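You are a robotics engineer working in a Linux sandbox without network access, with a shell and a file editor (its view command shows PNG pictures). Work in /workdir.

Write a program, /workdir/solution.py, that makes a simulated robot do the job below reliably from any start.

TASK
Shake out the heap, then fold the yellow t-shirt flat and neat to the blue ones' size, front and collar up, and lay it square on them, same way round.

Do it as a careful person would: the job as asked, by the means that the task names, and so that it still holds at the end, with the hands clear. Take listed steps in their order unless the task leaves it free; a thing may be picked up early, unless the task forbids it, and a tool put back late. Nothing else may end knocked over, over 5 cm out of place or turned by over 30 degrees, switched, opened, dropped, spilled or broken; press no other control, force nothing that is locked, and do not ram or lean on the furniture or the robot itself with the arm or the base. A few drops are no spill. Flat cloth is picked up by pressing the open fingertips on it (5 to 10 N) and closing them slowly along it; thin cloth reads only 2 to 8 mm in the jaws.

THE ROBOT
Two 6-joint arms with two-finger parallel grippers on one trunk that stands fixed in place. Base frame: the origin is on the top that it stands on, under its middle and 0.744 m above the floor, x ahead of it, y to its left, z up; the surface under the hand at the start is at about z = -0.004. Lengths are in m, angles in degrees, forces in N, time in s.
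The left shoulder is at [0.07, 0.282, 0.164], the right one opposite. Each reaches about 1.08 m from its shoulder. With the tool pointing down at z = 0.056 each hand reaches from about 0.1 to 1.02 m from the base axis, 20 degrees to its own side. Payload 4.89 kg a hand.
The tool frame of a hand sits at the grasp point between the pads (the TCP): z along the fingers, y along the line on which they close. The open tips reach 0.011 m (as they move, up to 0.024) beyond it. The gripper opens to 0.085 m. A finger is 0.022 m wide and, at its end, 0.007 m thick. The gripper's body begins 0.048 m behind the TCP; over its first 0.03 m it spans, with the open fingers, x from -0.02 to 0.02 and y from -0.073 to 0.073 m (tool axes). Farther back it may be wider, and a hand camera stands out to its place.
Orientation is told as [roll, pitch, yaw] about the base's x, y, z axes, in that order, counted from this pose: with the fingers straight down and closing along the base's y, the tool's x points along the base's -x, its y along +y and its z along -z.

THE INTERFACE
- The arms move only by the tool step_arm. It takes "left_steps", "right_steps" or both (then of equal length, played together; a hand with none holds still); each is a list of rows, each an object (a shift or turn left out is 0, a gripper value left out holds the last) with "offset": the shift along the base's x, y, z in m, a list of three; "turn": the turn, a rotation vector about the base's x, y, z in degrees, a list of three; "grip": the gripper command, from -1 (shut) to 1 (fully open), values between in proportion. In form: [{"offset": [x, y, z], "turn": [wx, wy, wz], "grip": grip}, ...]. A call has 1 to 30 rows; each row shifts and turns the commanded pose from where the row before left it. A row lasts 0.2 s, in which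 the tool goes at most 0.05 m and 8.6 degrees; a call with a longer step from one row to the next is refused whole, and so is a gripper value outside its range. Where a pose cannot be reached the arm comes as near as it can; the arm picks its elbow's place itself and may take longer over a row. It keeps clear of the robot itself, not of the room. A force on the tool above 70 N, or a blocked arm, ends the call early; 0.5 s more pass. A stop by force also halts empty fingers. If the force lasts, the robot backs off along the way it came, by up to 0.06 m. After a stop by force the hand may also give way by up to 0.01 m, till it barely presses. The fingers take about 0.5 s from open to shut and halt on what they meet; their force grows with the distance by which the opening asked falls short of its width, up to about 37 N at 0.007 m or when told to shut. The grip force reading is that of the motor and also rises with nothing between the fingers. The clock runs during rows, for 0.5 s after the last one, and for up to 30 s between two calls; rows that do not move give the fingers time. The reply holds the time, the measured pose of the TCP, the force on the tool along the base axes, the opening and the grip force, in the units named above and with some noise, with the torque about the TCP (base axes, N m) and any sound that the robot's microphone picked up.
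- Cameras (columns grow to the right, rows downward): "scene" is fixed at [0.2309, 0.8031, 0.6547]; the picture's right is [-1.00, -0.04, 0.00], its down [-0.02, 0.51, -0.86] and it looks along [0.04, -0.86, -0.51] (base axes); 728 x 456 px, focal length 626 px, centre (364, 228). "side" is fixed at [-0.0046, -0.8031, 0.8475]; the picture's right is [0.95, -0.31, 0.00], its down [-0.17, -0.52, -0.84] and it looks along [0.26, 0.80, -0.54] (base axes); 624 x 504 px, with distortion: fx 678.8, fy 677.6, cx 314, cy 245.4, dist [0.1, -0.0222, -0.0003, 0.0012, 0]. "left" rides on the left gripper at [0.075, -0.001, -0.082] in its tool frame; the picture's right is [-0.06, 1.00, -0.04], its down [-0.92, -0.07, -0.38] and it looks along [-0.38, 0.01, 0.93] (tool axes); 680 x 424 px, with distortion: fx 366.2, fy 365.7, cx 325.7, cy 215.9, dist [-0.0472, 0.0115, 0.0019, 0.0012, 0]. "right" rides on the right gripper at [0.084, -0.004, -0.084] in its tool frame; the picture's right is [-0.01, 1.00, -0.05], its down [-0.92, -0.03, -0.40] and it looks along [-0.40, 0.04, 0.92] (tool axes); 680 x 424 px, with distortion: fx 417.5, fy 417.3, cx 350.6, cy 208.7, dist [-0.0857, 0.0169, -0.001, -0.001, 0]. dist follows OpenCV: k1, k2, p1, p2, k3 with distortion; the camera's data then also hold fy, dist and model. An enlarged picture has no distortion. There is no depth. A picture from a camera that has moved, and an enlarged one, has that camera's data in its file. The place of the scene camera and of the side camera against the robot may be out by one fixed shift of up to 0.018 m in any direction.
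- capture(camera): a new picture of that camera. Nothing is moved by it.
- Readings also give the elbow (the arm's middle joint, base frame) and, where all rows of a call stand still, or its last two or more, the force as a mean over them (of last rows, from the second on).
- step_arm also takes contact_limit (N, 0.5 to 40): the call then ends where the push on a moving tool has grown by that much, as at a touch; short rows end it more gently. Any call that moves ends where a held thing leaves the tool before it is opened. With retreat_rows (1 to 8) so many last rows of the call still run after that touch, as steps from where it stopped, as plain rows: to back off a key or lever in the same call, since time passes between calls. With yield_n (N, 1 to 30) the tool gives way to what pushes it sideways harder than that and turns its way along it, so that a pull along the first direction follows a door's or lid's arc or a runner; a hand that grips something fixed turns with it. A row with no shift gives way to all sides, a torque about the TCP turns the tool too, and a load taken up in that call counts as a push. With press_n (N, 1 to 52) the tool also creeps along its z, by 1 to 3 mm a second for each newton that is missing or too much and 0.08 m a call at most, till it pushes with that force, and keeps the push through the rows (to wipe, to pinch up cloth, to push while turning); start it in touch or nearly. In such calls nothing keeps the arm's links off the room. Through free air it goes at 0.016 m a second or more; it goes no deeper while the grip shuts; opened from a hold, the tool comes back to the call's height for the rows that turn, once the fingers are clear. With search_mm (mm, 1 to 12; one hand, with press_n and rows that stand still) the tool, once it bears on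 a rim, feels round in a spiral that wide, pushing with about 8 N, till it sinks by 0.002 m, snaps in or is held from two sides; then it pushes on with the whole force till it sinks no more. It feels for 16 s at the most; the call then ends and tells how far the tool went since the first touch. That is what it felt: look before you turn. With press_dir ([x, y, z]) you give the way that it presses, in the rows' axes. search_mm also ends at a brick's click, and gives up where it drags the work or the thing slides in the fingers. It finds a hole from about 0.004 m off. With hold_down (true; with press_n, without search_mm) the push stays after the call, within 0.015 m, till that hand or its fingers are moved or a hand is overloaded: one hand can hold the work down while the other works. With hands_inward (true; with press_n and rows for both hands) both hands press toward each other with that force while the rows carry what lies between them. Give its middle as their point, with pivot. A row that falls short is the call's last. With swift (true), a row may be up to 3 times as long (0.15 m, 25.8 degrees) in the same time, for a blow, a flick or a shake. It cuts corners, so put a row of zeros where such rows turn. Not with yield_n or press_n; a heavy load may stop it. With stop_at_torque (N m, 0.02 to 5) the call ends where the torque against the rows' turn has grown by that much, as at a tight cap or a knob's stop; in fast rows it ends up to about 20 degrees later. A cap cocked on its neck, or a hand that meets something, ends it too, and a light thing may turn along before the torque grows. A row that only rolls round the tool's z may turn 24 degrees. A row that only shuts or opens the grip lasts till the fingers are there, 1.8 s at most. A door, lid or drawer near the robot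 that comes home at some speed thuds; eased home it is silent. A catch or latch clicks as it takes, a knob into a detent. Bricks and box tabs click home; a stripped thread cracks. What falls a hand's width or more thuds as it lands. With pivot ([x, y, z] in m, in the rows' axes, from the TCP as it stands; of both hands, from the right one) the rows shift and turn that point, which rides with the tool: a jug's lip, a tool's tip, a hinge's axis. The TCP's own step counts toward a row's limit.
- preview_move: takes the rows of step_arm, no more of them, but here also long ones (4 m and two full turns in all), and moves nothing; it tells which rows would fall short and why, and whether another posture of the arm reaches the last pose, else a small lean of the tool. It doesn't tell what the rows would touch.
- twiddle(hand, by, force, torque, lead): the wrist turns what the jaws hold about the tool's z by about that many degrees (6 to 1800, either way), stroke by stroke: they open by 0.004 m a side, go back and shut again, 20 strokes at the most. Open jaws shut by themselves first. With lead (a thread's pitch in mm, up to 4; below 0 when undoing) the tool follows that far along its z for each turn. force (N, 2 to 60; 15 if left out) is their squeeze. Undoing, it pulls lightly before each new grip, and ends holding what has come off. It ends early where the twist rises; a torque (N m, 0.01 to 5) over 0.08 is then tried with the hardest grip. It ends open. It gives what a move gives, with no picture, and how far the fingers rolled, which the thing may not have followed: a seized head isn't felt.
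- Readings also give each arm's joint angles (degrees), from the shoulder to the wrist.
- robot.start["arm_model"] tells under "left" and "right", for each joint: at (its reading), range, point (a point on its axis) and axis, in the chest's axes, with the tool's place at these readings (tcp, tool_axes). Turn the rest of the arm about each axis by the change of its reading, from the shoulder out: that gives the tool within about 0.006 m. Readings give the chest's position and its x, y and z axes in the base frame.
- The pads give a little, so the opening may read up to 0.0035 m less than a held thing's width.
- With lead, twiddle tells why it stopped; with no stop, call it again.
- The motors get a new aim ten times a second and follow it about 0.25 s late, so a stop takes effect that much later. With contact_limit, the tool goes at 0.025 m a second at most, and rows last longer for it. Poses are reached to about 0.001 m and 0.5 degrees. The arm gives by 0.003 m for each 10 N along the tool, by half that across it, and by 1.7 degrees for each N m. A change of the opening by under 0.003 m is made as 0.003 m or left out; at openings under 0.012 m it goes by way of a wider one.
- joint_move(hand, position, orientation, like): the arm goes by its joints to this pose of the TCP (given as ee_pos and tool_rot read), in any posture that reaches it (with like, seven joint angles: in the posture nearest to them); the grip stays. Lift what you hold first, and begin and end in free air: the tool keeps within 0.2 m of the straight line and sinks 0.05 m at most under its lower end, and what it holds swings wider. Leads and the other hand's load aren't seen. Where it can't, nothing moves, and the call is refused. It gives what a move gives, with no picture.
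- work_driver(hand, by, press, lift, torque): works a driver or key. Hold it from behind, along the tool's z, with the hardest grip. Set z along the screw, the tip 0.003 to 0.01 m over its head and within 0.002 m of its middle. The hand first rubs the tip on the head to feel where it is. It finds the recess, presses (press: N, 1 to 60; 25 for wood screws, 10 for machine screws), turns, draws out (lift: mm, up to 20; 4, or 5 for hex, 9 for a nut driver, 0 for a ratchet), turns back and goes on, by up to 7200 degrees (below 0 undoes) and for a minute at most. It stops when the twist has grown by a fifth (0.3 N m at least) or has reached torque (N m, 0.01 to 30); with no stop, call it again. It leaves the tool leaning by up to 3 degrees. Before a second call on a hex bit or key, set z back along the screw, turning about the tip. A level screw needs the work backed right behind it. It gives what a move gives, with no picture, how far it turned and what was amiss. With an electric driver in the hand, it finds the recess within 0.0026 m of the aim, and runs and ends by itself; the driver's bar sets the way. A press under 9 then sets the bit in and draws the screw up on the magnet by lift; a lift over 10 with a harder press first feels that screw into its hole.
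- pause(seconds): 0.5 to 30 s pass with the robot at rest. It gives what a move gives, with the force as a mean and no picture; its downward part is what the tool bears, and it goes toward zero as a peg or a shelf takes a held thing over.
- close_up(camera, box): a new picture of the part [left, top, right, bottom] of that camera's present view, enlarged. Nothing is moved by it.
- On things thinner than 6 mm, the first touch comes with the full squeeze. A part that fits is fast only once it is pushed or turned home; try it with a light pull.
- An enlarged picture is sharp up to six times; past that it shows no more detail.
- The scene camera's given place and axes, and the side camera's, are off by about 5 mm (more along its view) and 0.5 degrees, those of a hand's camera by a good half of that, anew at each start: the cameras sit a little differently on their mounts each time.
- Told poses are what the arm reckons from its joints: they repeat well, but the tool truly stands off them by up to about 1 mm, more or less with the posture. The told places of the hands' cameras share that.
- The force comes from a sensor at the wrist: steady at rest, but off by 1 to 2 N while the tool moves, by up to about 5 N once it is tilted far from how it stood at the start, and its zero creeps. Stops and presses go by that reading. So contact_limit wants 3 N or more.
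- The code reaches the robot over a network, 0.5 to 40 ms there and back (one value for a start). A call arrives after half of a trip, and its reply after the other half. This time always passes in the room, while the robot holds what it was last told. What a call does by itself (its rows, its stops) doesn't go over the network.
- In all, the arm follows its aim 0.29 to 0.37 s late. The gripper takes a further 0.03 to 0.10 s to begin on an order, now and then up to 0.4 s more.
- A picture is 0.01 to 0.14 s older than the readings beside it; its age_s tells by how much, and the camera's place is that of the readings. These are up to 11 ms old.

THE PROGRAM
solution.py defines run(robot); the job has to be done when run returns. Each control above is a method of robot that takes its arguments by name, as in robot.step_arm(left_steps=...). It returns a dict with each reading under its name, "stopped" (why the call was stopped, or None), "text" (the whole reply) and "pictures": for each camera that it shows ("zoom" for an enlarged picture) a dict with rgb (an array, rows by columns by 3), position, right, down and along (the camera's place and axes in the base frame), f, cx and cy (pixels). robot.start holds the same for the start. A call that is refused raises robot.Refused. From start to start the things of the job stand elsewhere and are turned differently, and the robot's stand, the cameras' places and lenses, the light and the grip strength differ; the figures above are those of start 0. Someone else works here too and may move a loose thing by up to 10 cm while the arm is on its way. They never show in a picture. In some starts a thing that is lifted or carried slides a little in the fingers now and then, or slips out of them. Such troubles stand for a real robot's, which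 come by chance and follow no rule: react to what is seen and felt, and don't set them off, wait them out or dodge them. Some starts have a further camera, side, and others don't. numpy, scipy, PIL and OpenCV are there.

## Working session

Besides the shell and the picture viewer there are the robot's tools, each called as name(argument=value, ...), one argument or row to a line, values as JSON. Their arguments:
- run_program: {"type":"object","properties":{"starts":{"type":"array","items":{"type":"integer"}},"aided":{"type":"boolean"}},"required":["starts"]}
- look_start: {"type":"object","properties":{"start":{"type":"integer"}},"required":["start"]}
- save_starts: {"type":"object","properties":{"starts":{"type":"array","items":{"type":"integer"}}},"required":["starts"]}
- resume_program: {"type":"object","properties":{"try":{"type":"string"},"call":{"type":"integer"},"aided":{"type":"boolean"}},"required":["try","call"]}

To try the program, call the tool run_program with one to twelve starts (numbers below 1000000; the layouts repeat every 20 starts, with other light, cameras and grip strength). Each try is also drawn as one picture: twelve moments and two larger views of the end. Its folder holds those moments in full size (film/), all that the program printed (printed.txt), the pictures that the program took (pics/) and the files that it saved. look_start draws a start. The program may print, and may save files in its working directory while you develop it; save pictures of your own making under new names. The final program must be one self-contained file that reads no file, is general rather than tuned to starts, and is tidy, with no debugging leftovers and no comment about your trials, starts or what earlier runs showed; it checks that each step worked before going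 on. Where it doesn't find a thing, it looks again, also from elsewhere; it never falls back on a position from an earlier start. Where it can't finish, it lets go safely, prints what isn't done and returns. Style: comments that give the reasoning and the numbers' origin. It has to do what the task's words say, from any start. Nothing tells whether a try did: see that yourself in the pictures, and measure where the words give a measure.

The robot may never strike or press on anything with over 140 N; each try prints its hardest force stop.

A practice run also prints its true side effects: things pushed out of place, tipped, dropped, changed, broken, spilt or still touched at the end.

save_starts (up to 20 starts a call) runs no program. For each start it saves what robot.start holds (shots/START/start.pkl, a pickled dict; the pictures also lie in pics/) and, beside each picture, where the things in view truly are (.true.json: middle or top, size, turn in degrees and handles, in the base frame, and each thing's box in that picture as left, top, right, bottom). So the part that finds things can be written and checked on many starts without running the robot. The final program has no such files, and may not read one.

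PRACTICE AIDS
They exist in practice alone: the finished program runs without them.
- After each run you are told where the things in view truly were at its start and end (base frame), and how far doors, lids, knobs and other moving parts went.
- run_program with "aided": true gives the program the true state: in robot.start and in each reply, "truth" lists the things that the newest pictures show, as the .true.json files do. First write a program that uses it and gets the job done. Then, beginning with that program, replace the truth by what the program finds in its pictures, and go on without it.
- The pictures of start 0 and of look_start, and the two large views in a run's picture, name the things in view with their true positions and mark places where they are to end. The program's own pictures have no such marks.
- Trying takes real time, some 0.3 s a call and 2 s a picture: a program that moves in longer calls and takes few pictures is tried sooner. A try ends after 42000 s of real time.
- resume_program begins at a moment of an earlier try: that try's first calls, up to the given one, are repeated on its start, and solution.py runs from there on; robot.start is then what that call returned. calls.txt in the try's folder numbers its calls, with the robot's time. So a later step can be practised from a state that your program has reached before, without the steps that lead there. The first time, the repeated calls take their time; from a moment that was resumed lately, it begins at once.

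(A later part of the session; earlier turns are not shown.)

```bash
cd /workdir && wc -l src/*.py && cat src/00_head.py src/10_geom.py src/20_arm.py src/30_camera.py src/40_table.py src/42_pile.py
```

```text
   26 src/00_head.py
   49 src/10_geom.py
   79 src/20_arm.py
  142 src/30_camera.py
   24 src/40_table.py
   45 src/42_pile.py
   79 src/44_shirt.py
   46 src/45_room.py
   95 src/46_shape.py
   72 src/47_checks.py
  134 src/50_motion.py
  150 src/55_plan.py
   74 src/57_look.py
  111 src/60_hands.py
  115 src/65_tracks.py
  107 src/67_places.py
  127 src/70_eyes.py
  281 src/80_job.py
 1756 total
"""Shake out the yellow t-shirt, fold it to the size of the blue ones and lay it on them."""
import collections
import contextlib
import functools
import itertools
import math

import cv2
import numpy as np
from scipy import ndimage, optimize
from scipy.spatial.transform import Rotation

HANDS = ("left", "right")
OTHER = {"left": "right", "right": "left"}
UP = np.array([0.0, 0.0, 1.0])
RANDOM = np.random.default_rng(0)


class Failed(Exception):
    """A step did not work; the caller looks again and decides how to go on."""


class Missed(Exception):
    """A pinch caught nothing, and has left the shirt as it was."""


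# ---------------------------------------------------------------------------- geometry
# A pose is [x, y, z, yaw, lean_x, lean_y]: the tool points down, is turned by yaw about the
# vertical, and then its wrist leans toward the level vector (lean_x, lean_y), in degrees.
# Poses blend linearly, and the yaw is never wrapped, so the wrist stays inside its range.

def unit(v):
    v = np.asarray(v, float)
    return v / np.maximum(np.linalg.norm(v, axis=-1, keepdims=True), 1e-9)


def perp(v):
    """The level vector v, turned a quarter to the left."""
    return np.stack([-v[..., 1], v[..., 0]], -1)


def heading(v):
    return math.degrees(math.atan2(v[1], v[0]))


def direction(degrees):
    a = np.radians(degrees)
    return np.stack([np.cos(a), np.sin(a)], -1)


def wrap(degrees, period=360.0):
    return (degrees + period / 2) % period - period / 2


def placed(points, origin, along):
    """Base-frame places of points that are given along a direction and to the left of it."""
    return origin + np.asarray(points, float) @ [along, perp(along)]


def pose(xy, z, yaw=0.0, lean=(0.0, 0.0)):
    return np.array([xy[0], xy[1], z, yaw, lean[0], lean[1]], float)


def tool_axes(poses):
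    """The tool's x, y and z axes as the columns of a matrix, for each pose."""
    poses = np.asarray(poses, float)
    lean = np.radians(np.linalg.norm(poses[..., 4:], axis=-1, keepdims=True))
    wrist = np.concatenate([np.sin(lean) * unit(poses[..., 4:]), np.cos(lean)], -1)
    axes = np.zeros((*poses.shape[:-1], 3, 3))
    axes[..., :2, 0], axes[..., :2, 1], axes[..., 2, 2] = -direction(poses[..., 3]), direction(poses[..., 3] + 90), 1
    # Leaning is the same as mirroring in the level plane, and then in the one that leans half as far.
    normal = unit(wrist + UP)[..., None]
    return axes - 2 * normal * (np.swapaxes(normal, -1, -2) @ axes)


# ---------------------------------------------------------------------------- the robot's body
# Link lengths are those of robot.start["arm_model"]; the two arms mirror each other.
SIDE = {"left": 1.0, "right": -1.0}
BASE = {"left": np.array([0.06, 0.42, 0.164]), "right": np.array([0.06, -0.42, 0.164])}
UPPER_ARM, FOREARM, WRIST, HAND_LENGTH = 0.425, 0.392, 0.1, 0.242
INSET_UPPER, INSET_FORE, INSET_WRIST = 0.138, 0.007, 0.134  # links' offsets toward the middle
FULL_OPEN = 0.085

# Each arm is a chain of balls: base, shoulder, upper arm, elbow, forearm, wrist, hand, the
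# fingers' links, the camera, the cable box and the fingertips. The radii are the housings' half widths.
BALL_RADII = np.array([0.075, 0.066] + [0.066] * 2 + [0.055] * 5 + [0.062] * 3 + [0.044] * 5
                      + [0.046] * 6 + [0.043] * 3 + [0.026] * 2 + [0.026, 0.024] + [0.012] * 2)
# Its own parts the robot keeps farther apart than that, as preview_move tells: most at the big joints.
KEEP_OUT = BALL_RADII + ([0.03] + [0.04] * 4 + [0.03, 0.022, 0.028] + [0.04] * 4 + [0.016] * 7
                         + [0.008] * 11 + [0.024] * 2)
ROOT, MOVING, FRONT = slice(0, 7), slice(4, None), slice(17, -2)
# The camera mast between the arms: foot, bracket, and a pole that leans back by 13 degrees.
MAST = np.array([[0, 0, 0.03], [0.05, 0, 0.1], [-0.01, 0, 0.1], [-0.07, 0, 0.1]]
                + [[-0.23 * (z - 0.1), 0, z] for z in np.arange(0.16, 0.9, 0.06)])
MAST_RADII = np.array([0.055] + [0.036] * 3 + [0.028] * (len(MAST) - 4))


def tip_reach(opening):
    """How far the fingertips stand beyond the TCP: 11 mm open and 24 mm shut, along the arc
    of the fingers' 57 mm links."""
    return math.sqrt(0.0571 ** 2 - (opening / 2 - 0.0054) ** 2) - 0.0324


def arm_balls(hand, poses):
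    """Inverse kinematics, elbow up. Gives the balls' centres for each pose, and the slack to the
    arm's reach and joint ranges in m (2 mm count for a degree); below 0 it can't be reached."""
    poses = np.atleast_2d(poses)
    tcp, (tool_x, tool_y, tool_z) = poses[:, :3], np.moveaxis(tool_axes(poses), -1, 0)
    base, side = BASE[hand] + 0 * tcp, SIDE[hand]
    wrist3 = tcp - HAND_LENGTH * tool_z
    away = (wrist3 - base).T
    radius = np.maximum(np.hypot(away[0], away[1]), INSET_WRIST)
    swing = np.arctan2(away[1], away[0]) + side * np.arcsin(INSET_WRIST / radius)
    ahead = np.stack([np.cos(swing), np.sin(swing), 0 * swing], 1)
    inward = side * ahead[:, [1, 0, 2]] * [1, -1, 0]
    wrist_axis = side * unit(np.cross(inward, tool_z))
    wrist2 = wrist3 - WRIST * wrist_axis
    out, up = np.vecdot(wrist2 - base, ahead), wrist2[:, 2] - base[:, 2]
    span = np.hypot(out, up)
    cosine = (UPPER_ARM ** 2 + span ** 2 - FOREARM ** 2) / (2 * UPPER_ARM * span)
    lift = (np.arctan2(out, up) - np.arccos(np.clip(cosine, -1, 1)))[:, None]
    elbow = base + UPPER_ARM * (np.sin(lift) * ahead + np.cos(lift) * UP)
    wrist1 = wrist2 - INSET_WRIST * inward
    roll = np.degrees(np.arctan2(-np.vecdot(tool_y, wrist_axis), -np.vecdot(tool_x, wrist_axis)))
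    plain_roll = poses[:, 3] - np.degrees(swing)
    roll = plain_roll + wrap(roll - plain_roll)
    slack = np.min([0.805 - span, span - 0.15, radius - 0.16, (172 - np.abs(roll)) * 0.002,
                    (150 - np.abs(np.degrees(swing))) * 0.002, (0.9 - np.abs(np.vecdot(tool_z, inward))) * 0.2], axis=0)
    # Each row of balls: where it starts, its direction, and how far along that they lie.
    rows = [(base, UP + 0 * tcp, [-0.11, 0]), (base, inward, [0.08, 0.145]),
            (base + INSET_UPPER * inward, elbow - base, np.arange(1, 6) / 6), (elbow, inward, [0.145, 0.08, 0.02]),
            (elbow + INSET_FORE * inward, wrist1 - elbow, np.arange(1, 6) / 6), (wrist1, inward, [-0.01, 0.06]),
            (wrist2, wrist_axis, [-0.015, 0.04]), (wrist3, tool_z, [-0.015, 0.035, 0.08, 0.12, 0.16]),
            (tcp - 0.05 * tool_z, tool_y, [-0.04, 0.04]), (tcp - 0.098 * tool_z, tool_x, [0.086]),
            (tcp - 0.11 * tool_z, tool_x, [-0.045]), (tcp, tool_y, [-0.035, 0.035])]
    balls = np.concatenate([start + np.reshape(steps, (-1, 1, 1)) * along for start, along, steps in rows])
    return balls.swapaxes(0, 1), slack


def ball_gap(a, a_radii, b, b_radii):
    """The smallest gap between two sets of balls, for each pose. For a distance d and summed radii
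    r it takes (d * d - r * r) / 2r, which is one matrix product, and is true for small gaps."""
    one, other = np.ones((*a.shape[:-1], 6), np.float32), np.ones((*b.shape[:-1], 6), np.float32)
    one[..., :3], one[..., 3], one[..., 4] = a, a_radii, np.vecdot(a, a) - a_radii ** 2
    other[..., :3], other[..., 3], other[..., 5] = -2 * b, -2 * b_radii, np.vecdot(b, b) - b_radii ** 2
    gaps = one @ np.ascontiguousarray(np.swapaxes(other, -1, -2))
    gaps *= np.float32(0.5 / (a_radii[:, None] + b_radii))
    return gaps.min((-1, -2))


def arms_gap(one, other):
    return ball_gap(one, KEEP_OUT, other, KEEP_OUT)


# ---------------------------------------------------------------------------- pictures
# Pictures are redrawn as maps of a level plane: rows run along x and columns along y.
CELL = 0.002
MAP_ORIGIN = np.array([-0.3, -0.95])
MAP_XY = np.stack(np.meshgrid(np.arange(650), np.arange(950), indexing="ij"), -1) * CELL + MAP_ORIGIN
MAP_XY = MAP_XY.astype(np.float32)


def to_cells(xy):
    """Base-frame points as (column, row) of a map, the order that OpenCV draws in."""
    return ((np.asarray(xy) - MAP_ORIGIN) / CELL)[..., ::-1]


def from_cells(cells):
    return np.asarray(cells, float)[..., ::-1] * CELL + MAP_ORIGIN


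def sample(image, xy):
    cells = to_cells(xy)
    return ndimage.map_coordinates(image, [np.atleast_1d(cells[..., 1]), np.atleast_1d(cells[..., 0])],
                                   order=1, mode="nearest", output=float)


def blur(image, cells):
    return cv2.GaussianBlur(np.asarray(image, np.float32), (0, 0), cells)


def local_mean(values, mask, cells):
    """Round each cell, the mean of the values that lie in the mask."""
    return (blur(values * mask, cells) + 1e-4 * values[mask].mean()) / (blur(mask, cells) + 1e-4)


def disc(cells):
    return cv2.getStructuringElement(cv2.MORPH_ELLIPSE, (2 * cells + 1,) * 2)


def grow(mask, cells):
    """The mask widened by so many cells, or narrowed if they are below 0."""
    return (cv2.dilate if cells > 0 else cv2.erode)(mask.astype(np.uint8), disc(abs(cells))) > 0


def polygon_mask(xy):
    mask = np.zeros(MAP_XY.shape[:2], np.uint8)
    return cv2.fillPoly(mask, [np.round(to_cells(xy)).astype(np.int32)], 1) > 0


def filled(mask):
    contours, _ = cv2.findContours(mask.astype(np.uint8), cv2.RETR_EXTERNAL, cv2.CHAIN_APPROX_SIMPLE)
    return cv2.drawContours(np.zeros(mask.shape, np.uint8), contours, -1, 1, cv2.FILLED) > 0


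def largest_part(mask):
    count, labels, stats, _ = cv2.connectedComponentsWithStats(mask.astype(np.uint8))
    return labels == 1 + np.argmax(stats[1:, cv2.CC_STAT_AREA]) if count > 1 else mask


def area_of(mask):
    return mask.sum() * CELL ** 2


def outline(mask):
    contours, _ = cv2.findContours(mask.astype(np.uint8), cv2.RETR_EXTERNAL, cv2.CHAIN_APPROX_NONE)
    return from_cells(max(contours, key=cv2.contourArea)[:, 0])


def depth_inside(mask):
    """The distance to the mask's rim in m: above 0 inside it and below 0 outside."""
    inner, outer = (cv2.distanceTransform(m.astype(np.uint8), cv2.DIST_L2, 5) for m in (mask, ~mask))
    return (inner - outer) * CELL


def project(picture, points):
    """Pixels of base-frame points, by OpenCV's lens model; far off the picture if out of sight."""
    d = np.asarray(points, np.float32) - np.float32(picture["position"])
    depth = np.maximum(d @ np.float32(picture["along"]), 1e-4)
    x, y = d @ np.float32(picture["right"]) / depth, d @ np.float32(picture["down"]) / depth
    k1, k2, p1, p2, k3 = (float(k) for k in picture.get("dist", [0] * 5))
    r2 = np.minimum(x * x + y * y, 2.0)
    scale = 1 + r2 * (k1 + r2 * (k2 + r2 * k3)) + 2 * np.clip(p1 * y + p2 * x, -0.1, 0.1)
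    return np.stack([picture["cx"] + picture["f"] * (x * scale + p2 * r2),
                     picture["cy"] + picture.get("fy", picture["f"]) * (y * scale + p1 * r2)], -1)


def covered(picture, bodies):
    """The pixels that convex bodies cover, each given by its corners."""
    hidden = np.zeros(picture["rgb"].shape[:2], np.uint8)
    for pixels in np.clip(project(picture, bodies), -3000, 3000).astype(np.int32):
        cv2.fillConvexPoly(hidden, cv2.convexHull(pixels), 1)
    return hidden > 0


def hidden_by_fingers(picture, tool):
    parts = []
    for side in (-1, 1):
        # Tool-frame corners of a pad and of the link behind it, with 1 to 2 mm to spare.
        pad = [[x, side * y, z] for x in (-0.0125, 0.0125) for y, z in
               ((0.041, 0.0125), (0.051, 0.0125), (0.06, -0.008), (0.062, -0.03), (0.041, -0.03))]
        link = [[x, side * y, z] for x in (-0.018, 0.018) for y, z in
                ((0.041, -0.024), (0.06, -0.022), (0.075, -0.035), (0.075, -0.06), (0.04, -0.06))]
        parts += [pad, link]
    return covered(picture, tool[:3] + np.array(parts) @ tool_axes(tool).T)


def hidden_by_robot(picture, hand, poses):
    """The pixels of a hand camera's picture that the open fingers, the arms or the mast cover."""
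    own, other = (arm_balls(h, poses[h])[0][0] for h in (hand, OTHER[hand]))
    centres, radii = np.vstack([MAST, other, own[:12]]), np.concatenate([MAST_RADII, BALL_RADII, BALL_RADII[:12]])
    ahead = (centres - picture["position"]) @ picture["along"] > 1.5 * radii
    spokes = 1.25 * unit([d for d in itertools.product((-1, 0, 1), repeat=3) if any(d)])
    balls = centres[ahead, None] + radii[ahead, None, None] * spokes
    return covered(picture, balls) | hidden_by_fingers(picture, poses[hand])


class View:
    """A hand camera's picture, redrawn on the level plane at a given height."""

    def __init__(self, picture, hand, poses, height):
        self.picture, self.hand, self.poses = picture, hand, poses
        self.eye = np.array(picture["position"], float)
        points = np.dstack([MAP_XY, np.full(MAP_XY.shape[:2], height, np.float32)])
        pixels = project(picture, points).astype(np.float32)
        free = (~hidden_by_robot(picture, hand, poses)).astype(np.uint8)
        self.seen = grow(cv2.remap(free, pixels, None, cv2.INTER_NEAREST) > 0, -2)
        self.rgb = cv2.remap(picture["rgb"], pixels, None, cv2.INTER_LINEAR, borderMode=cv2.BORDER_REPLICATE)
        self.clipped = blur(self.rgb.max(-1), 1.5) > 248  # overexposed, so without grain or true hue

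    def colours(self):
        """Brightness, redness and warmth. They are logarithms, so shade and exposure hardly
        change the last two; the added 10 keeps the grain in dark pixels small."""
        red, green, blue = np.moveaxis(np.log(self.rgb.astype(np.float32) + 10), -1, 0)
        return np.dstack([(red + green) / 2, red - green, (red + green) / 2 - blue])


def shift_between(one, other):
    """How far things lie in the other view from their places in the first, if by 3 cm at most."""
    both = grow(one.seen & other.seen, -8) & (np.linalg.norm(MAP_XY - one.eye[:2], axis=-1) < 0.22)
    # Only fine detail counts, since the arms' soft shadows move.
    first, second = ((blur(light, 1) - blur(light, 4)) * both for light in (one.colours()[..., 0], other.colours()[..., 0]))
    match = cv2.matchTemplate(second, first[15:-15, 15:-15], cv2.TM_CCORR_NORMED)
    return (np.array(np.unravel_index(match.argmax(), match.shape)) - 15) * CELL * (match.max() > 0.5)


# ---------------------------------------------------------------------------- the table

def find_table_edge(views, headings):
    """The straight line where the warm wood ends against the pale wall or floor, with its outward
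    normal at one of these headings: (normal, distance from the origin, length seen)."""
    points, slopes = [], []
    for view in views:
        slope = -np.dstack(np.gradient(blur(view.colours()[..., 2], 2.0)))
        size = np.linalg.norm(slope, axis=-1)
        steep = (size > 0.015) & grow(view.seen, -4)  # grain and shadows stay under this
        steep &= np.linalg.norm(MAP_XY - view.eye[:2], axis=-1) < 1.5 * view.eye[2]
        points.append(MAP_XY[steep])
        slopes.append(slope[steep] / np.maximum(size[steep], 0.05)[:, None])
    points, slopes = np.concatenate(points), np.concatenate(slopes)
    best = (None, 0.0, 0.0)
    for normal in direction(np.asarray(headings, float)):
        facing = unit(slopes) @ normal > 0.95
        votes, steps = np.histogram(points[facing] @ normal, 650, (-0.1, 1.2), weights=slopes[facing] @ normal)
        votes = ndimage.gaussian_filter1d(votes, 1.5) * CELL
        if votes.max() > best[2]:
            best = (normal, steps[votes.argmax()] + 0.001, votes.max())
    return best




# ---------------------------------------------------------------------------- the pile
# A folded shirt as seen from above: its middle, the direction toward its collar, and its size.
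Parcel = collections.namedtuple("Parcel", "middle up length width")
PILE_HEIGHT = 0.04  # two folded shirts of 2 cm each


def fit_parcel(mask, up=None):
    """The rectangle round a folded shirt, turned as near to up as it can be, or else lengthwise."""
    rim = outline(mask)
    turns = direction(np.arange(0, 90, 0.5))
    spans = [np.percentile(rim @ axes.T, [4, 96], axis=0) for axes in (turns, perp(turns))]
    best = np.argmin(np.diff(spans[0], axis=0) * np.diff(spans[1], axis=0))
    sides = [turns[best], perp(turns[best]), -turns[best], -perp(turns[best])]
    middle = spans[0][:, best].mean() * sides[0] + spans[1][:, best].mean() * sides[1]
    sizes = [np.ptp(span[:, best]) for span in spans] * 2
    i = np.argmax(sizes if up is None else np.dot(sides, up))
    return Parcel(middle, sides[i], sizes[i], sizes[i - 1])


def corners_of(parcel, extra=0.0):
    signs = np.array([[1, 1], [1, -1], [-1, -1], [-1, 1]])
    return placed(signs * [parcel.length / 2 + extra, parcel.width / 2 + extra], parcel.middle, parcel.up)


def find_blue(view, table):
    """The mask of the blue cloth on the table. Seen from the wood's colour, blue lies beyond grey."""
    hue = blur(view.colours()[..., 1:], 0.8) @ np.float32([1.0, 0.5])
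    core = grow((hue < -0.13) & table, -3)
    if not core.any():
        return core
    rim_hue = 0.65 * np.median(hue[core]) + 0.35 * np.median(hue[table])
    return grow(grow((hue < rim_hue) & table & grow(core, 12), -1), 1)


def fit_pile(view, mask):
    """The pile as a Parcel. Its collar is at the end where the seams draw dark lines."""
    pile, light = fit_parcel(mask), view.colours()[..., 0]
    lines = np.maximum(local_mean(light, grow(mask, -4), 3) - blur(light, 0.8), 0) ** 2 * grow(mask, -10)

    def lines_at(up):
        return lines[np.linalg.norm(MAP_XY - pile.middle - pile.length / 2 * up, axis=-1) < 0.065].sum()

    return pile._replace(up=max(pile.up, -pile.up, key=lines_at))
```

```bash
cd /workdir && cat src/44_shirt.py src/45_room.py src/46_shape.py src/47_checks.py
```

```text
# ---------------------------------------------------------------------------- finding the shirt

def rough_patch(view, table, grain, warm):
    """The wood may have the shirt's own colour, but it is smooth along its grain, and cloth is mottled.
    Gives the roughest patch on the table, which reaches about 1.5 cm beyond the cloth."""
    bend = blur(np.sqrt(view.rgb[..., :2].mean(-1)), 1.7)  # the root evens out the camera's noise
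    for _ in range(2):
        bend = np.dstack(np.gradient(bend)) @ np.float32(grain)
    bend, inner = np.abs(bend - blur(bend, 4)), grow(table, -4)
    bend /= np.percentile(blur(bend, 5)[inner & ~view.clipped], 20)  # now 1 stands for that noise
    rough = (local_mean(np.minimum(bend, 3.5), inner, 3.5) > 1.85) & table
    count, labels = cv2.connectedComponents(grow(grow(filled(grow(grow(rough, 2), -2)), -8), 8).astype(np.uint8))
    # Glare is rough too, but it is pale and lacks the hard edges of folds and hems.
    hard = np.bincount(labels[(labels > 0) & (bend > 8) & warm & inner], minlength=count)
    return (labels == hard.argmax()) & (hard.max() > 100)


def best_region(votes, relief, trusted):
    """The region that gathers the most votes for the length of its rim. A cell of rim costs 1, but
    next to nothing where a trusted relief rises steeply inward. Solved by Chambolle and Pock's iteration."""
    def slopes(image):
        return np.stack([np.roll(image, -1, axis) - image for axis in (0, 1)])

    rise = slopes(relief) * trusted
    rise *= 0.96 / np.sqrt(1 + (rise ** 2).sum(0))
    share = ahead = np.float32(votes > 0)
    flow = np.zeros_like(rise)
    for _ in range(500):
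        flow += 0.25 * slopes(ahead)
        flow /= np.maximum(1, cv2.magnitude(*flow))
        push = flow - rise
        gain = votes + push[0] - np.roll(push[0], 1, 0) + push[1] - np.roll(push[1], 1, 1)
        share, before = np.clip(share + 0.5 * gain, 0, 1), share
        ahead = 2 * share - before
    return share > 0.5


def cloth_hue(colours, cloth, wood):
    """For each cell, how far its hue lies toward that of the nearby cloth from halfway to that of
    the nearby wood, and how far those two lie apart; both in units of their scatter."""
    cloth = cloth & (np.abs(colours - np.median(colours[cloth], 0))[..., 1:].max(-1) < 0.3)  # not the print
    means = [np.dstack([local_mean(colours[..., i], mask, cells) for i in range(3)])
             for mask, cells in ((cloth, 25), (wood, 10))]
    scatter = np.cov((colours - means[0])[cloth].T) + np.cov((colours - means[1])[wood].T)
    hues = np.vstack([-scatter[0, 1:] / scatter[0, 0], np.eye(2)])  # takes out what goes with the shade
    hues = hues @ np.linalg.cholesky(np.linalg.inv(hues.T @ scatter @ hues + np.diag([0.005, 0.03]) ** 2))
    here, of_cloth, of_wood = (image @ np.float32(hues) for image in (colours, *means))
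    apart = np.linalg.norm(of_cloth - of_wood, axis=-1) + 1e-6
    return np.vecdot(here - (of_cloth + of_wood) / 2, of_cloth - of_wood) / apart, apart


def find_shirt(view, table, grain):
    """The mask of the shirt within the part of the table that is in sight, or None. At its rim the
    hue may change, and the brightness always rises out of a thin shadow."""
    if (grow(table, -4) & ~view.clipped).sum() < 8000:
        return None
    colours = blur(view.colours(), 0.8)
    rough = rough_patch(view, table, grain, colours[..., 2] > 0.55)
    if not rough.any():
        return None
    box = ndimage.find_objects(np.uint8(grow(rough, 16)))[0]
    colours, rough, table, true_hue = colours[box], rough[box], table[box], ~view.clipped[box]
    core, outer = grow(rough, -12), rough
    open_table = grow(table, -7)  # the pile and the robot's feet have thin shadows too
    for _ in range(2):
        core, ring = core & true_hue, grow(outer, 12) & ~outer & table & true_hue
        if core.sum() < 300 or ring.sum() < 300:
            return None
        hue, apart = cloth_hue(colours, core, ring)
        votes = 0.02 * np.clip(hue * apart, -6, 6) * true_hue + 0.05 * grow(rough, -5) - 0.05 * ~rough
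        relief = 50 * colours[..., 0] + 1.5 * np.clip(hue, -apart / 2, apart / 2)
        shirt = best_region(np.float32(np.where(table & grow(rough, 14), votes, -1)), np.float32(relief), open_table)
        shirt = largest_part(grow(grow(filled(shirt), -2), 2))
        core, outer = grow(shirt, -6), grow(shirt, 3)
    mask = np.zeros(view.seen.shape, bool)
    mask[box] = shirt
    return mask if area_of(mask) > 0.014 else None  # half of the smallest heap


# ---------------------------------------------------------------------------- the room
# The arms stand on square plates 0.2 m wide, and the camera mast on a round foot between them.
FEET = (np.abs(np.abs(MAP_XY - [0.06, 0]) - [0, 0.42]).max(-1) < 0.104) | (np.linalg.norm(MAP_XY, axis=-1) < 0.055)


class Room:
    """What is known of the surroundings, and how far the arms stay from them."""

    def __init__(self, wall_normal, wall_distance):
        self.wall_normal, self.wall_distance = wall_normal, wall_distance
        self.grain = perp(wall_normal)  # the wood's grain runs along the wall, to the left
        self.left_edge = BASE["left"][:2] @ self.grain + 0.1  # until it is seen: the arm stands on the table
        self.table_z = 0.0
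        self.space = None  # how far each cell lies inside the bare table

    def table(self, beyond_right_arm=0.0):
        """The mask of the table's top. At the back and on the right, it is sure to reach as far as
        the robot's feet stand on it."""
        feet = np.array([BASE["left"][:2], BASE["right"][:2]])
        ahead, left = MAP_XY @ self.wall_normal, MAP_XY @ self.grain
        top = (ahead < self.wall_distance - 0.012) & (ahead > min(*feet @ self.wall_normal, 0) - 0.05)
        return top & (left < self.left_edge - 0.012) & (left > feet[1] @ self.grain - beyond_right_arm)

    def arm_clearance(self, hand, poses):
        """The balls of one arm, and its least gap to the room, the mast, itself or its limits."""
        balls, slack = arm_balls(hand, poses)
        moving, radii = balls[:, MOVING], BALL_RADII[MOVING]
        # A framed board hangs on the wall from about 0.35 m up and stands out by 2 cm.
        wall = self.wall_distance - moving[..., :2] @ self.wall_normal - 0.02 * (moving[..., 2] > 0.3)
        wall = np.minimum(wall, self.left_edge + 0.1 - moving[..., :2] @ self.grain)  # the fridge stands there
        gaps = [slack, (wall - radii).min(1) - 0.005,
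                (moving[..., 2] - radii)[:, :-2].min(1) - self.table_z,  # the fingertips may touch it
                ball_gap(moving, radii, MAST, MAST_RADII) - 0.018,
                ball_gap(balls[:, FRONT], KEEP_OUT[FRONT], balls[:, ROOT], KEEP_OUT[ROOT])]
        return balls, np.min(gaps, axis=0)

    def clearance(self, paths):
        """The least gap at each moment of both hands' paths; a path of one pose holds still."""
        (left, left_gap), (right, right_gap) = (self.arm_clearance(h, paths[h]) for h in HANDS)
        return np.minimum(np.minimum(left_gap, right_gap), arms_gap(left, right))

    def is_free(self, stances, gap=0.0):
        return self.clearance(by_hand(blend(stances, (0.03, 10.0)))).min() >= gap



# ---------------------------------------------------------------------------- the shirt's shape
# One half of the flat shirt's outline, measured down from the back of the neck and out from the
# middle: neck, collar, shoulder, both corners of the cuff, armpit and hem. Its size is fitted.
HALF_OUTLINE = np.array([[0.003, 0.0], [-0.01, 0.05], [0.003, 0.062], [0.028, 0.138], [0.105, 0.25],
                         [0.183, 0.19], [0.163, 0.155], [0.422, 0.155]])
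SHOULDER, CUFF, HEM = HALF_OUTLINE[[3, 4, 7]]
OUTLINE = np.vstack([HALF_OUTLINE * [1, -1], HALF_OUTLINE[:0:-1]])
# down leads from the neck to the hem. gaps tells for each point of RIM how far the cloth's rim
# lies outside it, and matched whether both rims run together there.
Shirt = collections.namedtuple("Shirt", "neck down size gaps matched")


def rim_points(polygon):
    """A point for each centimetre of a polygon's rim, and the outward normals there."""
    closed = np.vstack([polygon, polygon[:1]])
    way = np.r_[0, np.cumsum(np.linalg.norm(np.diff(closed, axis=0), axis=1))]
    points = np.stack([np.interp(np.arange(0.005, way[-1], 0.01), way, values) for values in closed.T], 1)
    turning = np.sign(cv2.contourArea(np.float32(polygon), oriented=True))
    return points, -turning * perp(unit(np.roll(points, -1, 0) - np.roll(points, 1, 0)))


RIM, RIM_NORMALS = rim_points(OUTLINE)


def on_shirt(shirt, points):
    return placed(np.multiply(points, shirt.size), shirt.neck, shirt.down)


def fit_shirt(mask):
    """The flat outline, placed so that it follows as much of the mask's rim as it can. What is
    folded over doesn't match, and is left out. Rim points that face the same way vote for a place."""
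    points, normals = rim_points(outline(mask))
    depth, centre = blur(depth_inside(mask), 1.0), RIM.mean(0)
    guesses = []
    for turn in range(0, 360, 5):
        i, j = np.nonzero(normals @ placed(RIM_NORMALS, 0, direction(turn)).T > 0.95)
        shifts = points[i] - points.mean(0) - placed(RIM - centre, 0, direction(turn))[j]
        votes = blur(np.histogram2d(*shifts.T, 41, [(-0.205, 0.205)] * 2)[0], 1.0)
        peak = np.array(np.unravel_index(votes.argmax(), votes.shape)) * 0.01 - 0.2
        guesses.append([votes.max(), *(points.mean(0) + peak), turn, 1.0])
    guesses = np.array(guesses)
    guesses = guesses[guesses[:, 0] == ndimage.maximum_filter1d(guesses[:, 0], 5, mode="wrap")]

    def rim_for(x):
        return placed((RIM - centre) * x[3], x[:2], direction(x[2]))

    def refined(guess):
        def misses(x):
            return np.append(np.arctan(sample(depth, rim_for(x)) / 0.008), (x[3] - 1) / 0.025)

        x = optimize.least_squares(misses, guess, x_scale=[0.01, 0.01, 3, 0.03], diff_step=1e-4, max_nfev=25).x
        rim, down = rim_for(x), direction(x[2])
        near = np.linalg.norm(rim[:, None] - points, axis=-1) < 0.015
        matched = (near & (placed(RIM_NORMALS, 0, down) @ normals.T > 0.8)).any(1)
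        beyond = (mask & ~polygon_mask(rim)).sum() * CELL ** 2
        shirt = Shirt(placed(-centre * x[3], x[:2], down), down, x[3], sample(depth, rim), matched)
        return 0.01 * matched.sum() - 15 * beyond, shirt

    return max((refined(guess[1:]) for guess in guesses[np.argsort(-guesses[:, 0])[:6]]), key=lambda fit: fit[0])[1]


def worst_gap(shirt, point, radius):
    """How far the rim strays from the outline round this point, on either side of the shirt."""
    return np.abs(shirt.gaps[np.linalg.norm(np.c_[RIM[:, 0], np.abs(RIM[:, 1])] - point, axis=1) < radius]).max()


def print_of(view, mask):
    """The places of the picture on the shirt's front, where it is white or blue."""
    warmth = blur(view.colours()[..., 2], 1.0)
    return MAP_XY[grow((warmth < 0.3 * np.median(warmth[mask])) & grow(mask, -3), -1)]


def front_is_up(view, mask, shirt):
    return (np.linalg.norm(print_of(view, mask) - on_shirt(shirt, [0.11, 0]), axis=1) < 0.06).sum() > 30


def rim_near(mask, point, out, reach=0.04):
    """Where a line through the point leaves the cloth, within the reach on either side of it."""
    line = point + np.arange(-reach, reach, 0.001)[:, None] * out
    inside = sample(mask.astype(np.float32), line) > 0.5
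    if not inside.any():
        raise Failed("the shirt's rim isn't where its shape has it")
    return line[inside][-1]


def tips_of(mask):
    """The corners that stand out from the mask, as (place, outward direction, angle in degrees)."""
    rim, cells = rim_points(outline(mask))[0], MAP_XY[mask]
    near = np.linalg.norm(rim[:, None] - cells, axis=-1) < 0.04
    angles = 360 * near.sum(1) * CELL ** 2 / (math.pi * 0.04 ** 2)
    chosen = np.flatnonzero((angles == ndimage.minimum_filter1d(angles, 7, mode="wrap")) & (angles < 170))
    outs = [unit(rim[i] - cells[near[i]].mean(0)) for i in chosen]
    return [(rim_near(mask, rim[i], out, 0.015), out, angles[i]) for i, out in zip(chosen, outs)]


# ---------------------------------------------------------------------------- judging the work

def crease_area(view, mask, darkness):
    """The area of the narrow shadows that pleats cast, where they are darker by this share."""
    shadows = cv2.morphologyEx(blur(view.colours()[..., 0], 2.0), cv2.MORPH_BLACKHAT, disc(10))
    hues = blur(view.colours()[..., 1:], 1.0)
    printed = grow(np.abs(hues - np.median(hues[mask], 0)) @ [1.0, 0.4] > 0.4, -2)
    return area_of((shadows > darkness) & grow(mask & ~printed, -8))


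def tuck_of(mask, shirt, side):
    """How much of the sleeve on this side is turned under."""
    cuff, out = on_shirt(shirt, CUFF * [1, side]), side * perp(shirt.down)
    return (cuff - rim_near(mask, cuff, out, 0.15)) @ out


def lies_flat(view, mask, shirt, lays):
    """Whether the shirt lies smooth on its front, with its sleeves out. A cuff that is turned under
    ends up inside the folds, so less is asked of the sleeves with each lay that hasn't freed it."""
    body = np.abs(RIM[:, 1]) < HEM[1] + 0.001
    across = (outline(mask) - shirt.neck) @ perp(shirt.down)
    seamless = polygon_mask(on_shirt(shirt, [[0.03, -0.11], [0.03, 0.11], [0.39, 0.11], [0.39, -0.11]]))
    return (not front_is_up(view, mask, shirt)
            and shirt.matched[body].mean() >= 0.8 and np.abs(shirt.gaps[body]).max() <= 0.015 + 0.0015 * lays
            and min(across.max(), -across.min()) >= 0.195 - 0.004 * lays
            and crease_area(view, mask & seamless, 0.2) < 0.0006 + 0.0004 * lays)  # a pleat makes 20 square cm


def folded_square(view, mask, expected, tolerance, finished=True):
    """The Parcel of a shirt that is folded to the expected size, and evenly about the expected middle
    line. Raises Failed if it isn't. Before the last fold, an error in the length is yet to be halved,
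    the hem is narrower than the collar's end, and the sleeves cast shadows."""
    parcel = fit_parcel(mask, expected.up)
    if max(abs(parcel.length - expected.length) / (1 if finished else 2), abs(parcel.width - expected.width)) > tolerance:
        raise Failed(f"the folded shirt measures {parcel.length:.3f} by {parcel.width:.3f} m, "
                     f"not {expected.length:.3f} by {expected.width:.3f} m")
    if abs((parcel.middle - expected.middle) @ perp(expected.up)) > tolerance:
        raise Failed("the folded shirt lies too far to one side")
    if (mask & ~polygon_mask(corners_of(parcel, 0.013))).any():  # the task allows 1.5 cm
        raise Failed("something sticks out of the folded shirt")
    if area_of(mask) < (0.9 if finished else 0.86) * parcel.length * parcel.width:  # the shoulders leave 5 % empty
        raise Failed("the folded shirt isn't square")
    if finished and crease_area(view, mask, 0.25) > tolerance / 12:  # a crumpled hem makes 40 square cm
        raise Failed("the folded shirt isn't smooth")
    return parcel


def find_collar(view, mask, parcel):
    """The middle of a folded shirt's neck. Its band draws two dark arcs, 1.5 cm apart and up to 12 cm wide."""
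    lines = cv2.morphologyEx(blur(view.colours()[..., 0], 0.7), cv2.MORPH_BLACKHAT, disc(3))
    lines = blur(np.minimum(lines, 0.15) * grow(mask, -3), 1.0)
    u = np.linspace(-1, 1, 25)
    arcs = np.vstack([np.c_[depth * (u * u - 1), half * u] for depth, half in ((0.036, 0.047), (0.052, 0.06))])
    necks = np.array(list(itertools.product(parcel.length / 2 + np.arange(-10, 11) * CELL, np.arange(-30, 31) * CELL)))
    darkness = sample(lines, placed(necks[:, None] + arcs, parcel.middle, parcel.up)).mean(1)
    return placed(necks[darkness.argmax()], parcel.middle, parcel.up)


def check_on_pile(view, mask, pile, tolerance):
    """Raises Failed unless the shirt lies as the task asks."""
    top = folded_square(view, mask, pile, tolerance)
    if np.abs((corners_of(top) - corners_of(pile)) @ np.transpose([pile.up, perp(pile.up)])).max() > tolerance:
        raise Failed("the shirt's edges are off those of the pile")
    if len(print_of(view, mask)) < 30:
        raise Failed("the shirt's front isn't on top")
    neck = find_collar(view, mask, top)
    if max(abs((neck - parcel.middle) @ perp(parcel.up)) for parcel in (top, pile)) > tolerance:
        raise Failed("the collar isn't in the middle")
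```

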